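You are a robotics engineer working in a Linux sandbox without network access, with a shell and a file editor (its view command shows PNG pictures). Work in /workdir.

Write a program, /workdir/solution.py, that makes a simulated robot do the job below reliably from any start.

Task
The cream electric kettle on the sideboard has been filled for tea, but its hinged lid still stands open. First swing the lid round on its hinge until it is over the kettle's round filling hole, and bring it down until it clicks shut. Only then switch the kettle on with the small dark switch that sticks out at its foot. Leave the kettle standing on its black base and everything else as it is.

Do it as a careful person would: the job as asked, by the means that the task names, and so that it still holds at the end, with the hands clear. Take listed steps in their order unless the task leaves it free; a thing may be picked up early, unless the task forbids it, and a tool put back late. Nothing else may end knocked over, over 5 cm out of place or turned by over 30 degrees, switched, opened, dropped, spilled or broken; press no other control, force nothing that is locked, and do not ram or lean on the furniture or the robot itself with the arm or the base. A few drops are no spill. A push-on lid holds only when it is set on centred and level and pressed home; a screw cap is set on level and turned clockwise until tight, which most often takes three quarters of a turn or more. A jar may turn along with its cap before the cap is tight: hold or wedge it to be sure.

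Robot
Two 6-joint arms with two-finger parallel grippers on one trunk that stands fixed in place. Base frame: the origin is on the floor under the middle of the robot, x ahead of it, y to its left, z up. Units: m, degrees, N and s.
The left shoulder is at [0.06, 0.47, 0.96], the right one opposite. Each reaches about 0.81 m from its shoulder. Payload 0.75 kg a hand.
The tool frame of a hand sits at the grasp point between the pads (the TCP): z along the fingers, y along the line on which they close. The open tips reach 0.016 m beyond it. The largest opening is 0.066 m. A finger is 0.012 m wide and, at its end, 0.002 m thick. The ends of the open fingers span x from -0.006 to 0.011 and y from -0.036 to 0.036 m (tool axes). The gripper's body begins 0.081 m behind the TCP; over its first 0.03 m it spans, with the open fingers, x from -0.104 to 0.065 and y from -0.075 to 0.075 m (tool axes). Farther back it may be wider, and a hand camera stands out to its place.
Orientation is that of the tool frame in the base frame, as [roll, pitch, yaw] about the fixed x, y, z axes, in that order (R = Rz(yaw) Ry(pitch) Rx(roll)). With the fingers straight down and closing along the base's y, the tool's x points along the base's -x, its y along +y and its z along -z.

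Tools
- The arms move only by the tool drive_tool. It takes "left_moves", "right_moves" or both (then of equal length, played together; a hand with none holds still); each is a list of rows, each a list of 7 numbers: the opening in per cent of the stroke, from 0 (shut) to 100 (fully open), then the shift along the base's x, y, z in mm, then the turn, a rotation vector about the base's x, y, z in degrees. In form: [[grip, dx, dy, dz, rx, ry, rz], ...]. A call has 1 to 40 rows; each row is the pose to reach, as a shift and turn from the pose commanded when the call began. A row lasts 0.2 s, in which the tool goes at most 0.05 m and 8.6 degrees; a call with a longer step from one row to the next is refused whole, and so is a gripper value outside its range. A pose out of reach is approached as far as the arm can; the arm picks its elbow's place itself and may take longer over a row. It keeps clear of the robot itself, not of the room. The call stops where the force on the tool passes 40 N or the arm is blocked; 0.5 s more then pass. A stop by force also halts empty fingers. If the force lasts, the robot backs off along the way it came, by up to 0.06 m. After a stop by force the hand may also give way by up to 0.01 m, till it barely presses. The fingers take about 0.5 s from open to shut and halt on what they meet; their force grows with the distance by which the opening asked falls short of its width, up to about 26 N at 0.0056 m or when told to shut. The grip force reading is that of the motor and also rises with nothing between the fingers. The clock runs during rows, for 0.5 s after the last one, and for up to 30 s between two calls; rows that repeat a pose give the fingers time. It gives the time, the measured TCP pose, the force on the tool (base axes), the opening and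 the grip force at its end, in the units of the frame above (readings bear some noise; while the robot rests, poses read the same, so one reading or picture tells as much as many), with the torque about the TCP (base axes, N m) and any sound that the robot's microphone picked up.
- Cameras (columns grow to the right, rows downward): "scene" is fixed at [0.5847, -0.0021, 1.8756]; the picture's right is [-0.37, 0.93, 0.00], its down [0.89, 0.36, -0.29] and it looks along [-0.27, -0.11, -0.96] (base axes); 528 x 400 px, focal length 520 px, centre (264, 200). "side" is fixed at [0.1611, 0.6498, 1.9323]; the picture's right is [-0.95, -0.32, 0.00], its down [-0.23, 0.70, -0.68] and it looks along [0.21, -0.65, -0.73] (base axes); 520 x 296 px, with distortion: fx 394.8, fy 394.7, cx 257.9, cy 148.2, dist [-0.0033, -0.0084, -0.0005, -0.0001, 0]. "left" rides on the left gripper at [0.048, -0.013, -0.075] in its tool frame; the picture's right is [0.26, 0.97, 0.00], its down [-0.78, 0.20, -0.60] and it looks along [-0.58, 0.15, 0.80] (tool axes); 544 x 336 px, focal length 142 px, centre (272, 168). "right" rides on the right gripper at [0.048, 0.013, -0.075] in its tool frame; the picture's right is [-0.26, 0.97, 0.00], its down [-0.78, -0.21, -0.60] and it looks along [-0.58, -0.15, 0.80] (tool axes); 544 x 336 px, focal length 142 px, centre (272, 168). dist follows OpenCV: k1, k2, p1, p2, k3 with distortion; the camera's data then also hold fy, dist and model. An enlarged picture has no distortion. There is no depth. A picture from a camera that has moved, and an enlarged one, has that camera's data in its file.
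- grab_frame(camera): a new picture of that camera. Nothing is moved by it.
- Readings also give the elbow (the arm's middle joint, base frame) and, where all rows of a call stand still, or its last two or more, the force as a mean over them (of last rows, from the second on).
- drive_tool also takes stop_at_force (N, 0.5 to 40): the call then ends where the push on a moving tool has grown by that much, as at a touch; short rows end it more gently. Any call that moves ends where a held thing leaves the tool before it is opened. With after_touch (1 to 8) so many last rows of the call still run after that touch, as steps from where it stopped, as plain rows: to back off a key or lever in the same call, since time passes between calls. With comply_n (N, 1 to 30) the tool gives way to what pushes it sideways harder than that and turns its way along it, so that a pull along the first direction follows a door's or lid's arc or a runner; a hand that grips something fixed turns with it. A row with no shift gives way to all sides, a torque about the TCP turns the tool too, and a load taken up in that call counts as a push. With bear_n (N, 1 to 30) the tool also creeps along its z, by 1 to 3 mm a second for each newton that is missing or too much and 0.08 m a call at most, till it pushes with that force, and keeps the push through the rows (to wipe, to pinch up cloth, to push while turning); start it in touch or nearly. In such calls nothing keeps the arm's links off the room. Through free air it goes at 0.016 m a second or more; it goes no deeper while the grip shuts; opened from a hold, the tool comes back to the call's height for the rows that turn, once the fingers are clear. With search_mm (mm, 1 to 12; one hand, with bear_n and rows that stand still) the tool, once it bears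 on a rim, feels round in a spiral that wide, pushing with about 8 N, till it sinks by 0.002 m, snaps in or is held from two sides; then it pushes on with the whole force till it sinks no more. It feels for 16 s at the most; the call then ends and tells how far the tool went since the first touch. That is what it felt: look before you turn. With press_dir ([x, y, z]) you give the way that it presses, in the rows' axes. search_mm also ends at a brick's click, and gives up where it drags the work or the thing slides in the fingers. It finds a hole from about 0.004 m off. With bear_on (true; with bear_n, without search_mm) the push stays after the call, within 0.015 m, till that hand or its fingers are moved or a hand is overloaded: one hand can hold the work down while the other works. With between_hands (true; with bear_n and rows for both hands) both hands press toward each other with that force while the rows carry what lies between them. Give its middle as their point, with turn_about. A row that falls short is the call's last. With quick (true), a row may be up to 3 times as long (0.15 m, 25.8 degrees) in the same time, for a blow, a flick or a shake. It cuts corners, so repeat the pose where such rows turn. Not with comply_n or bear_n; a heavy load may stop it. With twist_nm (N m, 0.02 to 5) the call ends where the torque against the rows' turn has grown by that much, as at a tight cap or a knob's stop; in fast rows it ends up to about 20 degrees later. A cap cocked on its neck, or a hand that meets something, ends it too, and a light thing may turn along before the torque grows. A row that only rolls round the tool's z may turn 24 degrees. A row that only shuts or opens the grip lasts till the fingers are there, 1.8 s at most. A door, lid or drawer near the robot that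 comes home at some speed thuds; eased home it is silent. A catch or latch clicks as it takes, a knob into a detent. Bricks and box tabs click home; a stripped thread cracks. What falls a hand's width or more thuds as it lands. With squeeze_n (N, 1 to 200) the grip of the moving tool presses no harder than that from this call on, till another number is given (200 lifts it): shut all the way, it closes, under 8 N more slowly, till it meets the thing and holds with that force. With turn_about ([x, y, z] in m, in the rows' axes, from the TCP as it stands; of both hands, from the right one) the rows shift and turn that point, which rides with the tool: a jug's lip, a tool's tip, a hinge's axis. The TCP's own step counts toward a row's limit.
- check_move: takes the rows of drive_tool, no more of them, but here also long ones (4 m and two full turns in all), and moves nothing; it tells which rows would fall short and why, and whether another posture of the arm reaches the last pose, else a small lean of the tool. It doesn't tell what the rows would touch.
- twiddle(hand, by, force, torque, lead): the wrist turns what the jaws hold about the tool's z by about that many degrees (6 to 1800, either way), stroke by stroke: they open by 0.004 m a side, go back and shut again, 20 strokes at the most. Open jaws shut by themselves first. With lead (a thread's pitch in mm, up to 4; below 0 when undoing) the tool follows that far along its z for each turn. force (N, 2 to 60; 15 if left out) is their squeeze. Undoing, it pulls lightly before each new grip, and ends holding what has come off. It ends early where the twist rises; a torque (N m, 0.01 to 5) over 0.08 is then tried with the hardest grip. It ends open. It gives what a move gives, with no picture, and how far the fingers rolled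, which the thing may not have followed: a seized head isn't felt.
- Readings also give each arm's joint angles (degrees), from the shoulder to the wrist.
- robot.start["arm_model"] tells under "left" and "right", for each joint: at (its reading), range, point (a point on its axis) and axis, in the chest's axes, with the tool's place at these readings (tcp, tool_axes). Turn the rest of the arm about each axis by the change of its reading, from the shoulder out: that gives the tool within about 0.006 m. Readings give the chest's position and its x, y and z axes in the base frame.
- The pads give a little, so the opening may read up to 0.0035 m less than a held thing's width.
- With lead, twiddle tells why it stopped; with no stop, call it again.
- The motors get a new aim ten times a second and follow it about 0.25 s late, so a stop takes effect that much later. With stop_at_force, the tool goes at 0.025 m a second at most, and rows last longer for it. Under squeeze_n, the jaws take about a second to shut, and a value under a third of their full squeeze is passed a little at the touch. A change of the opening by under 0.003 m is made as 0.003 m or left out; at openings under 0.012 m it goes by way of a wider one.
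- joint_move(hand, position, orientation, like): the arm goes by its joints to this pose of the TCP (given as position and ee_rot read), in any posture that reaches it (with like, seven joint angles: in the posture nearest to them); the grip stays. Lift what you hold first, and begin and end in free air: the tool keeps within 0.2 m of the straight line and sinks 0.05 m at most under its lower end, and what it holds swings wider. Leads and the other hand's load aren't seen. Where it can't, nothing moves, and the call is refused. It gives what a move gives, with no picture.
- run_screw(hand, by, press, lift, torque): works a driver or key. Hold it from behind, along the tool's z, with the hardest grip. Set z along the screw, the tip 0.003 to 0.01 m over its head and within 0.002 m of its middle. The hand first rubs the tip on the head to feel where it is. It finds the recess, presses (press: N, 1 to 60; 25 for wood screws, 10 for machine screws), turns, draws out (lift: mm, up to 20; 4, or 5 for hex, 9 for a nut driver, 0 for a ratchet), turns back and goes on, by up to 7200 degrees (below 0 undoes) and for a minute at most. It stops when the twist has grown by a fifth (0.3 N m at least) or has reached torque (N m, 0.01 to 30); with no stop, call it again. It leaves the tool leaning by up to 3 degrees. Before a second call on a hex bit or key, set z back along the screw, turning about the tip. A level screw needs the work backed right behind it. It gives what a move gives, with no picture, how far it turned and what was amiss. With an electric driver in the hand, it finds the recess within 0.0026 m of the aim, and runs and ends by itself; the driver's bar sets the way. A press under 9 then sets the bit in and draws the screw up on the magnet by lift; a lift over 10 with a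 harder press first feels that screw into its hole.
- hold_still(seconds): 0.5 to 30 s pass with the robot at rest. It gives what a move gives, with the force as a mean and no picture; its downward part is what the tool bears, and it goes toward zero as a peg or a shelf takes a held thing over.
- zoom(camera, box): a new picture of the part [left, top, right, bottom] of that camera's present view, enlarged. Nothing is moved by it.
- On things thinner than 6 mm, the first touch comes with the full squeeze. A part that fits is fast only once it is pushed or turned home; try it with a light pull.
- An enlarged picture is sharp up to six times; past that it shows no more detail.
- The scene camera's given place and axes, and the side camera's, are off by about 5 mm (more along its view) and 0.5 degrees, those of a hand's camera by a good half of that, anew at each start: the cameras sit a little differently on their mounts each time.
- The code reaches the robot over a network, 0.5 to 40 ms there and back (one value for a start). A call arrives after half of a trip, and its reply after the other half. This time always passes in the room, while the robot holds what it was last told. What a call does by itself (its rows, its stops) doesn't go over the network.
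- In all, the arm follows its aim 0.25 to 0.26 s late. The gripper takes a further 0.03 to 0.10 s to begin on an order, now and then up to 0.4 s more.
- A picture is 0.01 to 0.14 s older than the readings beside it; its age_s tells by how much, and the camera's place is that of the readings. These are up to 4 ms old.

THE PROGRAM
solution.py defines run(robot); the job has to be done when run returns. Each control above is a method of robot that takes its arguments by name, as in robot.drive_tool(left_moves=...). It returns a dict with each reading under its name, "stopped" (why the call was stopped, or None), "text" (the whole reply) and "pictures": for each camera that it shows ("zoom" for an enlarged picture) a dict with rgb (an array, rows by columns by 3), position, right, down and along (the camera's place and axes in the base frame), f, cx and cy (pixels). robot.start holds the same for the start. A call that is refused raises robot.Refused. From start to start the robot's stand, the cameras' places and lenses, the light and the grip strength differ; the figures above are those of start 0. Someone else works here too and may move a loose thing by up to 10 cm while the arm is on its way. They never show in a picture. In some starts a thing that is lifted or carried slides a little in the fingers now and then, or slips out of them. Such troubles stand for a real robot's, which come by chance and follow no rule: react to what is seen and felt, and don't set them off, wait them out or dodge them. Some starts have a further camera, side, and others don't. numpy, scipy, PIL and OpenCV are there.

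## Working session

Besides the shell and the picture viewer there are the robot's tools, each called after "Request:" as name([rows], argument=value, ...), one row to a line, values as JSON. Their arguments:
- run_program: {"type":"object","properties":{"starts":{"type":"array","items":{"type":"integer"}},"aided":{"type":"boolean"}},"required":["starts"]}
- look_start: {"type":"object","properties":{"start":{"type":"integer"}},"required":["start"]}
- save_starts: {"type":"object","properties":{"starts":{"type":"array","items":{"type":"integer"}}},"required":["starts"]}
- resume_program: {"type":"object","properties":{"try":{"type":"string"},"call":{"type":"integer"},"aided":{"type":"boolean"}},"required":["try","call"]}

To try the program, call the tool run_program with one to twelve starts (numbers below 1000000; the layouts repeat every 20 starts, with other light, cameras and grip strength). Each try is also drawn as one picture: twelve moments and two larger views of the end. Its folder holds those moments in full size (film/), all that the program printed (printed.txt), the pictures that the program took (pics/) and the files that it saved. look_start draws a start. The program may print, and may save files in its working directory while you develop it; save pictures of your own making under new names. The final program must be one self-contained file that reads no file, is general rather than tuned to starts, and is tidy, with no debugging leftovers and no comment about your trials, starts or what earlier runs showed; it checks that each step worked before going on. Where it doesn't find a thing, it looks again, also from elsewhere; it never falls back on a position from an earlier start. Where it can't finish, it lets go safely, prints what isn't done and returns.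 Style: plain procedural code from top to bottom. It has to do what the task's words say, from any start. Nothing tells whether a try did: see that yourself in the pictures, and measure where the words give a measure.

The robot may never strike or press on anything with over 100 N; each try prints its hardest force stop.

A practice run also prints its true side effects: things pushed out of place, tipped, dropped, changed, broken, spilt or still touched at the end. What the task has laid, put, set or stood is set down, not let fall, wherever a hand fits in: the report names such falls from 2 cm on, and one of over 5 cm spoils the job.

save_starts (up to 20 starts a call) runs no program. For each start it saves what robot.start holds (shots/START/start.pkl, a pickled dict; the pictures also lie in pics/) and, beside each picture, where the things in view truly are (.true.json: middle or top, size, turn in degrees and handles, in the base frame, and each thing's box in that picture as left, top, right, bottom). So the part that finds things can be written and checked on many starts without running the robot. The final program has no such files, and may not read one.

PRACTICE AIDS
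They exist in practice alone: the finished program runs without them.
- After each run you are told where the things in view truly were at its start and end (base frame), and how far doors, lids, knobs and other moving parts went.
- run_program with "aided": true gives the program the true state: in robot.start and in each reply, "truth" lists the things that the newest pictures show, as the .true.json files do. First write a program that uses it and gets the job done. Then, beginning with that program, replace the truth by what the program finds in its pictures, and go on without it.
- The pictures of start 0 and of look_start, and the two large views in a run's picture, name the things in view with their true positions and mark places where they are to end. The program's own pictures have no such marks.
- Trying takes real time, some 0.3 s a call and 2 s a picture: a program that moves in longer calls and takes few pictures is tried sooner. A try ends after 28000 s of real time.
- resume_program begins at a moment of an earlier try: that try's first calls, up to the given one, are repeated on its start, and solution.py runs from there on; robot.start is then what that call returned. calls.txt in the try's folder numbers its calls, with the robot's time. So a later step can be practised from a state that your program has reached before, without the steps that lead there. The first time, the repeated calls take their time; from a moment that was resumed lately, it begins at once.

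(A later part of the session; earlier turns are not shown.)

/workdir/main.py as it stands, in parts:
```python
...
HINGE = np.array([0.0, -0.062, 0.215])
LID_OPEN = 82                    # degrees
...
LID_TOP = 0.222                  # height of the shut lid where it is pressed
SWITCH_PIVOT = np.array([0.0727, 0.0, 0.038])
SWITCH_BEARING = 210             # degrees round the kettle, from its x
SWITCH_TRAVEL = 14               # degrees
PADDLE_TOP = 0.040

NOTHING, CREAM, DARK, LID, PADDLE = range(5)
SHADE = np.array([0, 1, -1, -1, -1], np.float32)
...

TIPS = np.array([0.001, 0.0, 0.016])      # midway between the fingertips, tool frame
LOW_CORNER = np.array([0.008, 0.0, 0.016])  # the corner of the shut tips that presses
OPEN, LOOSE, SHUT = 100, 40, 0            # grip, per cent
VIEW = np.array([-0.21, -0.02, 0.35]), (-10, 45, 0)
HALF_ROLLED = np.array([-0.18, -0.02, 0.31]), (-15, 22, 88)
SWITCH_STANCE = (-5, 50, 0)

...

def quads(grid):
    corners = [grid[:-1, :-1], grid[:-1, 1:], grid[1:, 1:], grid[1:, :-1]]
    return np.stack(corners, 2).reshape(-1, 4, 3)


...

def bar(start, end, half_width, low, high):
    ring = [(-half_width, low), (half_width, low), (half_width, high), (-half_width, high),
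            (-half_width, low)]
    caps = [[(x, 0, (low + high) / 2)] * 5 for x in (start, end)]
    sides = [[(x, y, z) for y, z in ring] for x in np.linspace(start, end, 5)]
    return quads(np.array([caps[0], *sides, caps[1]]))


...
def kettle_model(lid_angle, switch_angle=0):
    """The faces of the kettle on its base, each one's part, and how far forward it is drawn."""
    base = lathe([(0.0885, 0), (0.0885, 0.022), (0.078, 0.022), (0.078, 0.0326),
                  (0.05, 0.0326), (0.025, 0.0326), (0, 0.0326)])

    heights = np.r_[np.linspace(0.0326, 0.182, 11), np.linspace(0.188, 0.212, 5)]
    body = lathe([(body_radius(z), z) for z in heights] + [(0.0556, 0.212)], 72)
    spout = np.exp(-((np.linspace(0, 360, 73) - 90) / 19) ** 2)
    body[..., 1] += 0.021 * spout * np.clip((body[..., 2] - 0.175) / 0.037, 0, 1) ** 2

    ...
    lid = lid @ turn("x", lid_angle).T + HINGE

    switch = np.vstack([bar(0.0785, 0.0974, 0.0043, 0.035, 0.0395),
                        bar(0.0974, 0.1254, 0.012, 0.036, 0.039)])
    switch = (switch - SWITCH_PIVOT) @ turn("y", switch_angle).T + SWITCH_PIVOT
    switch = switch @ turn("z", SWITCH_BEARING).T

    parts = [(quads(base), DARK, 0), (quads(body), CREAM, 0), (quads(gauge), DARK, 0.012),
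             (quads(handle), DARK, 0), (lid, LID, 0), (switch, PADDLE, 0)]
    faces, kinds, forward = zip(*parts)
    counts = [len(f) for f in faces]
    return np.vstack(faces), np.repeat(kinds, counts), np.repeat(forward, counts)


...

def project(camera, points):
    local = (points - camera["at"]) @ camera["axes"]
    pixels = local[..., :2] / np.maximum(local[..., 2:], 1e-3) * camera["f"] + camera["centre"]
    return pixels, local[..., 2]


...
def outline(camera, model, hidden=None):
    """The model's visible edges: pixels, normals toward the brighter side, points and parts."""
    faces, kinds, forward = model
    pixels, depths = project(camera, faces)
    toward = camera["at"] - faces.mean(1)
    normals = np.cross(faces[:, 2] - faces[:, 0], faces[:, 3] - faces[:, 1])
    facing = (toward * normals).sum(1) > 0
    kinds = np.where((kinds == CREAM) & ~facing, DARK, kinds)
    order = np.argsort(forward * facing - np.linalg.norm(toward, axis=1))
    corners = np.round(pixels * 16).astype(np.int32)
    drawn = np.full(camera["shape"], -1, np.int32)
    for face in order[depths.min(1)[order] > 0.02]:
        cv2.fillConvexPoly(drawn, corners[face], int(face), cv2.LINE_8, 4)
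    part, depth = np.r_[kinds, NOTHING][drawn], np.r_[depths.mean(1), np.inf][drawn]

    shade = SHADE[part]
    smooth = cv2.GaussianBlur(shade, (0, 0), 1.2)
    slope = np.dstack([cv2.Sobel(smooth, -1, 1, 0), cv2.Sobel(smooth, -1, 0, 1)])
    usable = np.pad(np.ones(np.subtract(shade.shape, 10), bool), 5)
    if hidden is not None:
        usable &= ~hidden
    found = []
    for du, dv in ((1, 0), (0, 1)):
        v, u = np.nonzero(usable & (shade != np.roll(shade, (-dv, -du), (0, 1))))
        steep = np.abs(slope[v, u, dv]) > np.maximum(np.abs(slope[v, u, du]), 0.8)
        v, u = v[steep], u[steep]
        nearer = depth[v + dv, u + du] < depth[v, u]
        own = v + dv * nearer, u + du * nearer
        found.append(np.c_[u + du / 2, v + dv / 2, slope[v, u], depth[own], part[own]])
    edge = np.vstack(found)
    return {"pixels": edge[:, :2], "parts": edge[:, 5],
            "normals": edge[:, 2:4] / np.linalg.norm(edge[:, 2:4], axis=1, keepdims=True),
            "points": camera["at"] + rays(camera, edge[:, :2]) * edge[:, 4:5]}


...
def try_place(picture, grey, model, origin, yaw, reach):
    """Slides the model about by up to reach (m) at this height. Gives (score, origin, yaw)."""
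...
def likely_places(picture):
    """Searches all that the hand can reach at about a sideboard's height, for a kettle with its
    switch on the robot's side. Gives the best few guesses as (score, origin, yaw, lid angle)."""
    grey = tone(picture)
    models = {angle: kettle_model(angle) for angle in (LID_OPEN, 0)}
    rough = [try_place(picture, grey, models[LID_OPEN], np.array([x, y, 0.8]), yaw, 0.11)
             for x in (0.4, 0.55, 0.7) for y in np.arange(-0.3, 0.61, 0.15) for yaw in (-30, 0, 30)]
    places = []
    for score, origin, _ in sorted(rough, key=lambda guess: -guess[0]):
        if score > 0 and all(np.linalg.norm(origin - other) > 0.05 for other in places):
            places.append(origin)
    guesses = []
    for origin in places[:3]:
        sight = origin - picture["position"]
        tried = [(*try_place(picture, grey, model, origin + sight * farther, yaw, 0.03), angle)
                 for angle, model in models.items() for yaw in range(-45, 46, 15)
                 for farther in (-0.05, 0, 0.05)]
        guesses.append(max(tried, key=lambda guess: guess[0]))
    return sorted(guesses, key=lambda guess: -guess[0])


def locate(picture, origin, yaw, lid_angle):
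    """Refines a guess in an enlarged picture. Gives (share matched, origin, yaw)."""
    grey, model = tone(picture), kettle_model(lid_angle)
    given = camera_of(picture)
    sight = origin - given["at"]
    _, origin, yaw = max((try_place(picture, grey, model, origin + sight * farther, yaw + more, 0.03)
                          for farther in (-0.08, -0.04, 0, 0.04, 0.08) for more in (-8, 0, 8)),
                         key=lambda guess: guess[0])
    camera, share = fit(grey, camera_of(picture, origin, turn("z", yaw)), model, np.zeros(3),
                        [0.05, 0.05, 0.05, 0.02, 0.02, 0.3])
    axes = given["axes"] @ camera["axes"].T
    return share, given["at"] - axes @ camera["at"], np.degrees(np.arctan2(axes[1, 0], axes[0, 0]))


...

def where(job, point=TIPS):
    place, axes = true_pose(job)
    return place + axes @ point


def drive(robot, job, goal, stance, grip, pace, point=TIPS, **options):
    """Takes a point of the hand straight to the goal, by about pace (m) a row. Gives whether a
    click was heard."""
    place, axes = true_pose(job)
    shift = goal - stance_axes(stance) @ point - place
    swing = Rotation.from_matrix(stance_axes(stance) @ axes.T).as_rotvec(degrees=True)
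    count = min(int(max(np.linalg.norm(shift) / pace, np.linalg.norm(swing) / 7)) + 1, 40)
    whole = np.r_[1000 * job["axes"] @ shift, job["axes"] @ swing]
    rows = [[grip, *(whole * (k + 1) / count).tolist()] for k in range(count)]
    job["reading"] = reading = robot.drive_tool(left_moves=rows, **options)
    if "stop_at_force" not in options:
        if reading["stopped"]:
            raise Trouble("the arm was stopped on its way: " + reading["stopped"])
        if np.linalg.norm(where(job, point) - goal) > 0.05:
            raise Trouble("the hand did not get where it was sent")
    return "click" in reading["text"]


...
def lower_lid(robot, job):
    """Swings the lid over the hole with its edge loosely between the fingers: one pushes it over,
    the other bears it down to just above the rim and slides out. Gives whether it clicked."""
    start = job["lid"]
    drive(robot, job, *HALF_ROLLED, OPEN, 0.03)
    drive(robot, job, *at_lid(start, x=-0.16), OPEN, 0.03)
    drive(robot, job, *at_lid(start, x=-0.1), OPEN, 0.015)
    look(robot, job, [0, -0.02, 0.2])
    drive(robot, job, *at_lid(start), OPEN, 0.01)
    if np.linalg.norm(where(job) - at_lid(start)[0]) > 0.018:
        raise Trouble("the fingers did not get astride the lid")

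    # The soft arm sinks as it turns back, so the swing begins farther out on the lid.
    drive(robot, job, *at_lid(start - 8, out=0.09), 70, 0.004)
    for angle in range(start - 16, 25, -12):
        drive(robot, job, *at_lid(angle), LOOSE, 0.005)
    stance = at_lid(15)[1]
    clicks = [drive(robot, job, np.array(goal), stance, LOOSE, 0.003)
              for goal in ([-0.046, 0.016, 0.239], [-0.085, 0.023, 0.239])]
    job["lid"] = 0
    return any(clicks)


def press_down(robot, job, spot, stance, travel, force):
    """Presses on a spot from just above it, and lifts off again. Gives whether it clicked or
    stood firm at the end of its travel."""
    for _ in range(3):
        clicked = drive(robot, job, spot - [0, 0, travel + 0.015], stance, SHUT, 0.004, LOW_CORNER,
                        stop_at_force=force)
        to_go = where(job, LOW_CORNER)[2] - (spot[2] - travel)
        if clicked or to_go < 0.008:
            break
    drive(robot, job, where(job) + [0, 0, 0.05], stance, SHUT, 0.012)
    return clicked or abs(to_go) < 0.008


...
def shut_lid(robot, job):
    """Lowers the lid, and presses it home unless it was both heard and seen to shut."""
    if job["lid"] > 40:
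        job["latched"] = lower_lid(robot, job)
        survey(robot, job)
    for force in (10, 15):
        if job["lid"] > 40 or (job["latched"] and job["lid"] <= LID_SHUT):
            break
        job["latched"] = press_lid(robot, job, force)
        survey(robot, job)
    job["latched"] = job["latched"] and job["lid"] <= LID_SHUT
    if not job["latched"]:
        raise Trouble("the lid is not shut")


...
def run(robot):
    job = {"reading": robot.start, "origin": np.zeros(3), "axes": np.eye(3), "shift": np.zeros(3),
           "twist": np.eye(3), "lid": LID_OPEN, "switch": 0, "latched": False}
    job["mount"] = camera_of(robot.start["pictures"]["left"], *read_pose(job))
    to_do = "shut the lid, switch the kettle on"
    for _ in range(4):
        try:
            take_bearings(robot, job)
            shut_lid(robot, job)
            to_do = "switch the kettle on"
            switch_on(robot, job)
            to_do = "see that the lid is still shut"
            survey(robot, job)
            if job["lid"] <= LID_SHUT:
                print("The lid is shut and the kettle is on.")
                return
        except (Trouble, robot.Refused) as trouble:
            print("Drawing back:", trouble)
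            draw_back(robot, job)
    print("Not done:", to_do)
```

```bash
cd /workdir && python3 - <<'EOF'
s=open('main.py').read()
def rep(a,b):
    global s
    assert s.count(a)==1,a
    s=s.replace(a,b)
rep('''NOTHING, CREAM, DARK, LID, PADDLE = range(5)
SHADE = np.array([0, 1, -1, -1, -1], np.float32)
''','''DARK, BACKGROUND, CREAM = -1, 0, 1
''')
rep('''each one's part, and''','''each one's shade, and''')
rep('''(lid, LID, 0), (switch, PADDLE, 0)]
    faces, kinds, forward = zip(*parts)''','''(lid, DARK, 0), (switch, DARK, 0)]
    faces, shades, forward = zip(*parts)''')
rep('np.repeat(kinds, counts)','np.repeat(shades, counts)')
rep('''pixels, normals toward the brighter side, points and parts."""
    faces, kinds, forward = model''','''their pixels, normals toward the brighter side, and points."""
    faces, shades, forward = model''')
rep('''    kinds = np.where((kinds == CREAM) & ~facing, DARK, kinds)
''','''    shades = np.where(facing, shades, DARK)
''')
rep('''    part, depth = np.r_[kinds, NOTHING][drawn], np.r_[depths.mean(1), np.inf][drawn]

    shade = SHADE[part]
''','''    shade = np.r_[shades, BACKGROUND].astype(np.float32)[drawn]
    depth = np.r_[depths.mean(1), np.inf][drawn]

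''')
rep('''        nearer = depth[v + dv, u + du] < depth[v, u]
        own = v + dv * nearer, u + du * nearer
        found.append(np.c_[u + du / 2, v + dv / 2, slope[v, u], depth[own], part[own]])
''','''        nearer = np.minimum(depth[v, u], depth[v + dv, u + du])
        found.append(np.c_[u + du / 2, v + dv / 2, slope[v, u], nearer])
''')
rep('''{"pixels": edge[:, :2], "parts": edge[:, 5],
''','''{"pixels": edge[:, :2],
''')
rep('- goal) > 0.05:','- goal) > 0.07:')
rep('where(job) + [0, 0, 0.05], stance','where(job) + [0, 0, 0.06], stance')
rep('''LID_OPEN = 82                    # degrees
LID_SHUT = 4                     # degrees, the most that a shut lid may seem to stand open
LID_TOP = 0.222                  # height of the shut lid where it is pressed
SWITCH_PIVOT = np.array([0.0727, 0.0, 0.038])
SWITCH_BEARING = 210             # degrees round the kettle, from its x
SWITCH_TRAVEL = 14               # degrees
''','''LID_OPEN = 82                    # degrees
LID_SHUT = 4                     # degrees, the most that a shut lid may seem to stand open
LID_UPRIGHT = 40                 # degrees, from where on the lid is swung rather than pressed
LID_TOP = 0.222                  # height of the shut lid where it is pressed
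SWITCH_BEARING = 210             # degrees round the kettle, from its x
SWITCH_PIVOT = np.array([0.0727, 0.0, 0.038])   # along that bearing
SWITCH_TRAVEL = 14               # degrees
''')
s=s.replace('job["lid"] > 40','job["lid"] > LID_UPRIGHT')
rep('''TIPS = np.array([0.001, 0.0, 0.016])      # midway between the fingertips, tool frame
LOW_CORNER = np.array([0.008, 0.0, 0.016])  # the corner of the shut tips that presses
OPEN, LOOSE, SHUT = 100, 40, 0            # grip, per cent
VIEW = np.array([-0.21, -0.02, 0.35]), (-10, 45, 0)
HALF_ROLLED = np.array([-0.18, -0.02, 0.31]), (-15, 22, 88)
''','''TIPS = np.array([0.001, 0.0, 0.016])         # midway between the fingertips, tool frame
LOW_CORNER = np.array([0.008, 0.0, 0.016])   # the corner of the shut tips that presses
OPEN, WIDE, LOOSE, SHUT = 100, 70, 40, 0     # grip, per cent
VIEW = np.array([-0.21, -0.02, 0.35]), (-10, 45, 0)            # shows the whole kettle
HALF_ROLLED = np.array([-0.18, -0.02, 0.31]), (-15, 22, 88)    # on the way to and from the lid
''')
rep('out=0.09), 70, 0.004)','out=0.09), WIDE, 0.004)')
rep('''def quads(grid):
''','''def quads(grid):
    """The four-cornered faces between a grid of points."""
''')
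rep('''def bar(start, end, half_width, low, high):
''','''def bar(start, end, half_width, low, high):
    """The faces of a box that runs along x."""
''')
rep('''def project(camera, points):
''','''def project(camera, points):
    """The points' pixels and depths."""
''')
rep('''def where(job, point=TIPS):
''','''def where(job, point=TIPS):
    """Where a point of the hand truly is."""
''')
rep('''    job = {"reading": robot.start,''','''    # origin and axes: the kettle's frame; shift and twist: the true hand against its readings.
    job = {"reading": robot.start,''')
rep('''    _, origin, yaw = max((try_place(picture, grey, model, origin + sight * farther, yaw + more, 0.03)
                          for farther in (-0.08, -0.04, 0, 0.04, 0.08) for more in (-8, 0, 8)),
                         key=lambda guess: guess[0])
''','''    tried = [try_place(picture, grey, model, origin + sight * farther, yaw + more, 0.03)
             for farther in (-0.08, -0.04, 0, 0.04, 0.08) for more in (-8, 0, 8)]
    _, origin, yaw = max(tried, key=lambda guess: guess[0])
''')
rep('''             for x in (0.4, 0.55, 0.7) for y in np.arange(-0.3, 0.61, 0.15) for yaw in (-30, 0, 30)]''','''             for x in (0.4, 0.55, 0.7) for y in np.arange(-0.3, 0.61, 0.15)
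             for yaw in (-30, 0, 30)]''')
open('main.py','w').write(s)
EOF
awk 'length>100' main.py; python3 -m pyflakes main.py 2>&1 | head; export OMP_NUM_THREADS=1 OPENBLAS_NUM_THREADS=1; python3 replay.py '014_start30[14]' 1 1 | cut -c5-; sed -n '1,45p;330,620p' main.py
```

```text
python3.13: No module named pyflakes
start301:0 F 0.9s tips [-188  -17  333] true None share 0.93 0.93 dev 0 0 lid 82 82
start301:1   0.9s tips [-91 -36 287] true None share 0.88 0.88 dev 0 0 lid 82 82
start301:2   0.8s tips [-220  -35  370] true None share 0.95 0.95 dev 0 0 lid 0 0
start301:3   0.8s tips [-173  -58  161] true None share 0.98 0.98 dev 0 0 lid 0 0
start301:4   0.9s tips [-91 -54  99] true None share 0.92 0.93 dev 0 0 lid 0 0
start301:5   0.8s tips [-88 -57  80] true None share 0.85 0.86 dev 0 0 lid 0 0
start301:6   0.9s tips [-167  -71  168] true None share 0.97 0.97 dev 0 0 lid 0 0
start301:7   0.9s tips [-208  -28  352] true None share 0.95 0.95 dev 0 0 lid 0 0
start304:0 F 0.9s tips [-214  -10  334] true None share 0.95 0.94 dev 0 0 lid 83 83
start304:1   0.8s tips [-98 -62 298] true None share 0.77 0.77 dev 0 0 lid 83 83
start304:2   0.8s tips [-213   -7  355] true None share 0.96 0.96 dev 0 0 lid 0 0
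start304:3   0.7s tips [-173  -63  160] true None share 0.99 0.99 dev 0 0 lid 0 0
start304:4   0.8s tips [-93 -56 100] true None share 0.89 0.89 dev 0 0 lid 0 0
start304:5   0.8s tips [-89 -61  80] true None share 0.84 0.83 dev 0 0 lid 0 0
start304:6   0.7s tips [-167  -68  166] true None share 0.97 0.97 dev 0 0 lid 0 0
start304:7   0.8s tips [-206  -25  356] true None share 0.96 0.96 dev 0 0 lid 0 0
"""Shut the kettle's lid, then switch the kettle on, with the left hand.

The kettle is found by laying the outline of a model of it over the pictures. A fixed camera
tells where it stands; the hand's camera then tells where the hand truly is beside it.

Places are given in the kettle's frame (m): the origin is on the sideboard under its middle,
x runs along the lid's hinge, y toward the spout and z up. A stance of the hand is
(heading, dip, roll) in degrees: where the fingers point, how far below the level, and how
far the hand is rolled about them.
"""
import cv2
import numpy as np
from scipy.spatial.transform import Rotation

HINGE = np.array([0.0, -0.062, 0.215])
LID_OPEN = 82                    # degrees
LID_SHUT = 4                     # degrees, the most that a shut lid may seem to stand open
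LID_UPRIGHT = 40                 # degrees, from where on the lid is swung rather than pressed
LID_TOP = 0.222                  # height of the shut lid where it is pressed
SWITCH_BEARING = 210             # degrees round the kettle, from its x
SWITCH_PIVOT = np.array([0.0727, 0.0, 0.038])   # along that bearing
SWITCH_TRAVEL = 14               # degrees
PADDLE_TOP = 0.040

DARK, BACKGROUND, CREAM = -1, 0, 1
GOOD_FIT = 0.65                  # share of the outline that must lie on edges of the picture

TIPS = np.array([0.001, 0.0, 0.016])         # midway between the fingertips, tool frame
LOW_CORNER = np.array([0.008, 0.0, 0.016])   # the corner of the shut tips that presses
OPEN, WIDE, LOOSE, SHUT = 100, 70, 40, 0     # grip, per cent
VIEW = np.array([-0.21, -0.02, 0.35]), (-10, 45, 0)            # shows the whole kettle
HALF_ROLLED = np.array([-0.18, -0.02, 0.31]), (-15, 22, 88)    # on the way to and from the lid
SWITCH_STANCE = (-5, 50, 0)


class Trouble(Exception):
    """A step did not work."""


# ---------------------------------------------------------------- the kettle's shape

def turn(axis, degrees):
    return Rotation.from_euler(axis, degrees, degrees=True).as_matrix()


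    return False


# ---------------------------------------------------------------- the hand

def stance_axes(stance):
    heading, dip, roll = stance
    return turn("z", heading) @ turn("y", 90 + dip) @ turn("z", roll)


def read_pose(job):
    """The tool's place and axes as the motors give them."""
    reading = job["reading"]
    axes = Rotation.from_euler("xyz", reading["left_ee_rot"], degrees=True).as_matrix()
    return job["axes"].T @ (reading["left_position"] - job["origin"]), job["axes"].T @ axes


def true_pose(job):
    """The same, put right by what the hand's camera last saw."""
    place, axes = read_pose(job)
    return place + job["shift"], job["twist"] @ axes


def where(job, point=TIPS):
    """Where a point of the hand truly is."""
    place, axes = true_pose(job)
    return place + axes @ point


def drive(robot, job, goal, stance, grip, pace, point=TIPS, **options):
    """Takes a point of the hand straight to the goal, by about pace (m) a row. Gives whether a
    click was heard."""
    place, axes = true_pose(job)
    shift = goal - stance_axes(stance) @ point - place
    swing = Rotation.from_matrix(stance_axes(stance) @ axes.T).as_rotvec(degrees=True)
    count = min(int(max(np.linalg.norm(shift) / pace, np.linalg.norm(swing) / 7)) + 1, 40)
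    whole = np.r_[1000 * job["axes"] @ shift, job["axes"] @ swing]
    rows = [[grip, *(whole * (k + 1) / count).tolist()] for k in range(count)]
    job["reading"] = reading = robot.drive_tool(left_moves=rows, **options)
    if "stop_at_force" not in options:
        if reading["stopped"]:
            raise Trouble("the arm was stopped on its way: " + reading["stopped"])
        if np.linalg.norm(where(job, point) - goal) > 0.07:
            raise Trouble("the hand did not get where it was sent")
    return "click" in reading["text"]


def finger_mask(camera, opening):
    """The pixels that the fingers hide; the camera is given in the tool's frame."""
    mask = np.zeros(camera["shape"], np.uint8)
    for side in (-1, 1):
        corners = [(x, side * (opening / 2 + y), z)
                   for xs, thickness, z in (((-0.007, 0.011), 0.003, 0.016),
                                            ((-0.016, 0.02), 0.03, -0.04),
                                            ((-0.016, 0.02), 0.05, -0.055),
                                            ((-0.016, 0.02), 0.05, -0.068))
                   for x in xs for y in (0, thickness)]
        pixels = project(camera, np.array(corners))[0].astype(np.int32)
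        cv2.fillConvexPoly(mask, cv2.convexHull(pixels), 1)
    return cv2.dilate(mask, np.ones((9, 9), np.uint8)) > 0


def look(robot, job, focus):
    """Takes a picture from the hand, and learns from it where the hand truly is and how the lid
    stands. Gives the picture and its camera."""
    mount = job["mount"]
    place, axes = true_pose(job)
    picture = enlarge(robot, "left", mount, axes.T @ (focus - place), 300)
    lens = {key: camera_of(picture)[key] for key in ("f", "centre", "shape")}
    hidden = finger_mask(dict(mount, **lens), job["reading"]["left_grip_width"])
    grey, model = tone(picture), kettle_model(job["lid"], job["switch"])
    doubt = [0.015] * 3 + [0.06] * 3

    expected = dict(lens, at=place + axes @ mount["at"], axes=axes @ mount["axes"])
    sight, slid = focus - expected["at"], []
    for nearer in (-0.08, 0, 0.08):
        for roll in (-0.1, 0, 0.1):
            step = np.r_[nearer * sight, roll * sight / np.linalg.norm(sight)]
            guess = moved(expected, step, expected["at"])
            (across, down), score = slide(grey, outline(guess, model, hidden), 90)
            swing = guess["axes"] @ [down, -across, 0] / guess["f"]
            slid.append((score, moved(guess, np.r_[0, 0, 0, swing], guess["at"])))
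    guesses = [expected] + [guess for _, guess in sorted(slid, key=lambda pair: -pair[0])[:3]]
    camera, _ = max((fit(grey, guess, model, guess["at"], doubt, hidden) for guess in guesses),
                    key=lambda result: result[1])

    def lid_match(angle):
        edges = outline(camera, kettle_model(angle, job["switch"]), hidden)
        return 2 * matched(grey, edges).sum() - len(edges["pixels"])

    rough = max([job["lid"], *range(0, 86, 4)], key=lid_match)
    lid = max([rough, *range(max(rough - 2, 0), rough + 3)], key=lid_match)
    camera, share = fit(grey, camera, kettle_model(lid, job["switch"]), camera["at"], doubt, hidden)
    if share < GOOD_FIT:
        raise Trouble("the kettle is not where the hand's camera should show it")

    read_place, read_axes = read_pose(job)
    axes = camera["axes"] @ mount["axes"].T
    job.update(shift=camera["at"] - axes @ mount["at"] - read_place, twist=axes @ read_axes.T,
               lid=lid)
    return picture, camera


def draw_back(robot, job):
    """Draws the hand straight back from whatever it touches, and a little up."""
    shift = job["axes"] @ (-70 * true_pose(job)[1][:, 2] + [0, 0, 15])
    grip = float(np.clip(job["reading"]["left_grip_width"] / 0.00066, 0, 100))
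    rows = [[grip, *(shift * (k + 1) / 8).tolist(), 0, 0, 0] for k in range(8)]
    job["reading"] = robot.drive_tool(left_moves=rows)


def survey(robot, job):
    """Looks from before the kettle, where the hand's camera shows all of it."""
    if true_pose(job)[1][2, 0] > 0.15:
        drive(robot, job, *HALF_ROLLED, OPEN, 0.02)
    drive(robot, job, *VIEW, OPEN, 0.025)
    look(robot, job, [0, 0, 0.15])


# ---------------------------------------------------------------- the steps

def take_bearings(robot, job):
    """Finds the kettle, if need be with the hand's camera aimed at the sideboard."""
    if not find_kettle(robot, job):
        job.update(origin=np.zeros(3), axes=np.eye(3), shift=np.zeros(3), twist=np.eye(3))
        drive(robot, job, np.array([0.28, 0.3, 1.2]), (-25, 55, 0), OPEN, 0.03)
        if not find_kettle(robot, job):
            raise Trouble("no camera shows the kettle")
    survey(robot, job)


def at_lid(angle, x=-0.033, out=0.078):
    """The hand astride the lid's near edge, so far out from the hinge, with its camera on top:
    that way up the wrist can roll with the lid all the way down."""
    return HINGE + turn("x", angle) @ [x, out, 0], (-15, 15, 90 + angle)


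def lower_lid(robot, job):
    """Swings the lid over the hole with its edge loosely between the fingers: one pushes it over,
    the other bears it down to just above the rim and slides out. Gives whether it clicked."""
    start = job["lid"]
    drive(robot, job, *HALF_ROLLED, OPEN, 0.03)
    drive(robot, job, *at_lid(start, x=-0.16), OPEN, 0.03)
    drive(robot, job, *at_lid(start, x=-0.1), OPEN, 0.015)
    look(robot, job, [0, -0.02, 0.2])
    drive(robot, job, *at_lid(start), OPEN, 0.01)
    if np.linalg.norm(where(job) - at_lid(start)[0]) > 0.018:
        raise Trouble("the fingers did not get astride the lid")

    # The soft arm sinks as it turns back, so the swing begins farther out on the lid.
    drive(robot, job, *at_lid(start - 8, out=0.09), WIDE, 0.004)
    for angle in range(start - 16, 25, -12):
        drive(robot, job, *at_lid(angle), LOOSE, 0.005)
    stance = at_lid(15)[1]
    clicks = [drive(robot, job, np.array(goal), stance, LOOSE, 0.003)
              for goal in ([-0.046, 0.016, 0.239], [-0.085, 0.023, 0.239])]
    job["lid"] = 0
    return any(clicks)


def press_down(robot, job, spot, stance, travel, force):
    """Presses on a spot from just above it, and lifts off again. Gives whether it clicked or
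    stood firm at the end of its travel."""
    for _ in range(3):
        clicked = drive(robot, job, spot - [0, 0, travel + 0.015], stance, SHUT, 0.004, LOW_CORNER,
                        stop_at_force=force)
        to_go = where(job, LOW_CORNER)[2] - (spot[2] - travel)
        if clicked or to_go < 0.008:
            break
    drive(robot, job, where(job) + [0, 0, 0.06], stance, SHUT, 0.012)
    return clicked or abs(to_go) < 0.008


def press_lid(robot, job, force):
    """Presses the lid beside its knob. Gives whether it went home."""
    spot, stance = np.array([-0.03, 0.015, LID_TOP]), (-20, 45, 0)
    drive(robot, job, spot + [-0.06, 0, 0.09], stance, SHUT, 0.02, LOW_CORNER)
    drive(robot, job, spot + [0, 0, 0.05], stance, SHUT, 0.01, LOW_CORNER)
    return press_down(robot, job, spot, stance, 0.0, force)


def shut_lid(robot, job):
    """Lowers the lid, and presses it home unless it was both heard and seen to shut."""
    if job["lid"] > LID_UPRIGHT:
        job["latched"] = lower_lid(robot, job)
        survey(robot, job)
    for force in (10, 15):
        if job["lid"] > LID_UPRIGHT or (job["latched"] and job["lid"] <= LID_SHUT):
            break
        job["latched"] = press_lid(robot, job, force)
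        survey(robot, job)
    job["latched"] = job["latched"] and job["lid"] <= LID_SHUT
    if not job["latched"]:
        raise Trouble("the lid is not shut")


def light_is_on(picture, camera):
    """Whether the paddle shows its light: a bright spot with a blue glow."""
    (u, v), depth = project(camera, turn("z", SWITCH_BEARING) @ [0.108, 0, 0.032])
    rows, columns = np.indices(camera["shape"])
    near = np.hypot(columns - u, rows - v) < 0.014 * camera["f"] / depth
    red, _, blue = picture["rgb"][near].astype(int).T
    return (np.count_nonzero(blue > np.median(blue) + 80) >= 8
            and np.count_nonzero(blue - red > np.median(blue - red) + 15) >= 8)


def switch_on(robot, job):
    """Presses the paddle down with the shut fingertips, looking again on the way down to it,
    till its light is on."""
    foot = [-0.06, -0.03, 0.05]
    presses = [(0.113, 9), (0.109, 12), (0.117, 15)]
    while True:
        drive(robot, job, np.array([-0.17, -0.065, 0.16]), SWITCH_STANCE, SHUT, 0.02)
        if light_is_on(*look(robot, job, foot)):
            return
        if not presses:
            raise Trouble("the switch's light is not on")
        radius, force = presses.pop(0)
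        spot = turn("z", SWITCH_BEARING) @ [radius, 0, PADDLE_TOP]
        job["switch"] = 0
        for height in (0.06, 0.03):
            drive(robot, job, spot + [0, 0, height], SWITCH_STANCE, SHUT, 0.01, LOW_CORNER)
            look(robot, job, foot)
        if press_down(robot, job, spot, SWITCH_STANCE, 0.01, force):
            job["switch"] = SWITCH_TRAVEL


def run(robot):
    # origin and axes: the kettle's frame; shift and twist: the true hand against its readings.
    job = {"reading": robot.start, "origin": np.zeros(3), "axes": np.eye(3), "shift": np.zeros(3),
           "twist": np.eye(3), "lid": LID_OPEN, "switch": 0, "latched": False}
    job["mount"] = camera_of(robot.start["pictures"]["left"], *read_pose(job))
    to_do = "shut the lid, switch the kettle on"
    for _ in range(4):
        try:
            take_bearings(robot, job)
            shut_lid(robot, job)
            to_do = "switch the kettle on"
            switch_on(robot, job)
            to_do = "see that the lid is still shut"
            survey(robot, job)
            if job["lid"] <= LID_SHUT:
                print("The lid is shut and the kettle is on.")
                return
        except (Trouble, robot.Refused) as trouble:
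            print("Drawing back:", trouble)
            draw_back(robot, job)
    print("Not done:", to_do)
```

```bash
cd /workdir && python3 ov.py 2 014_start304:1,5 014_start310:1,4
```

```text
(no output)
```

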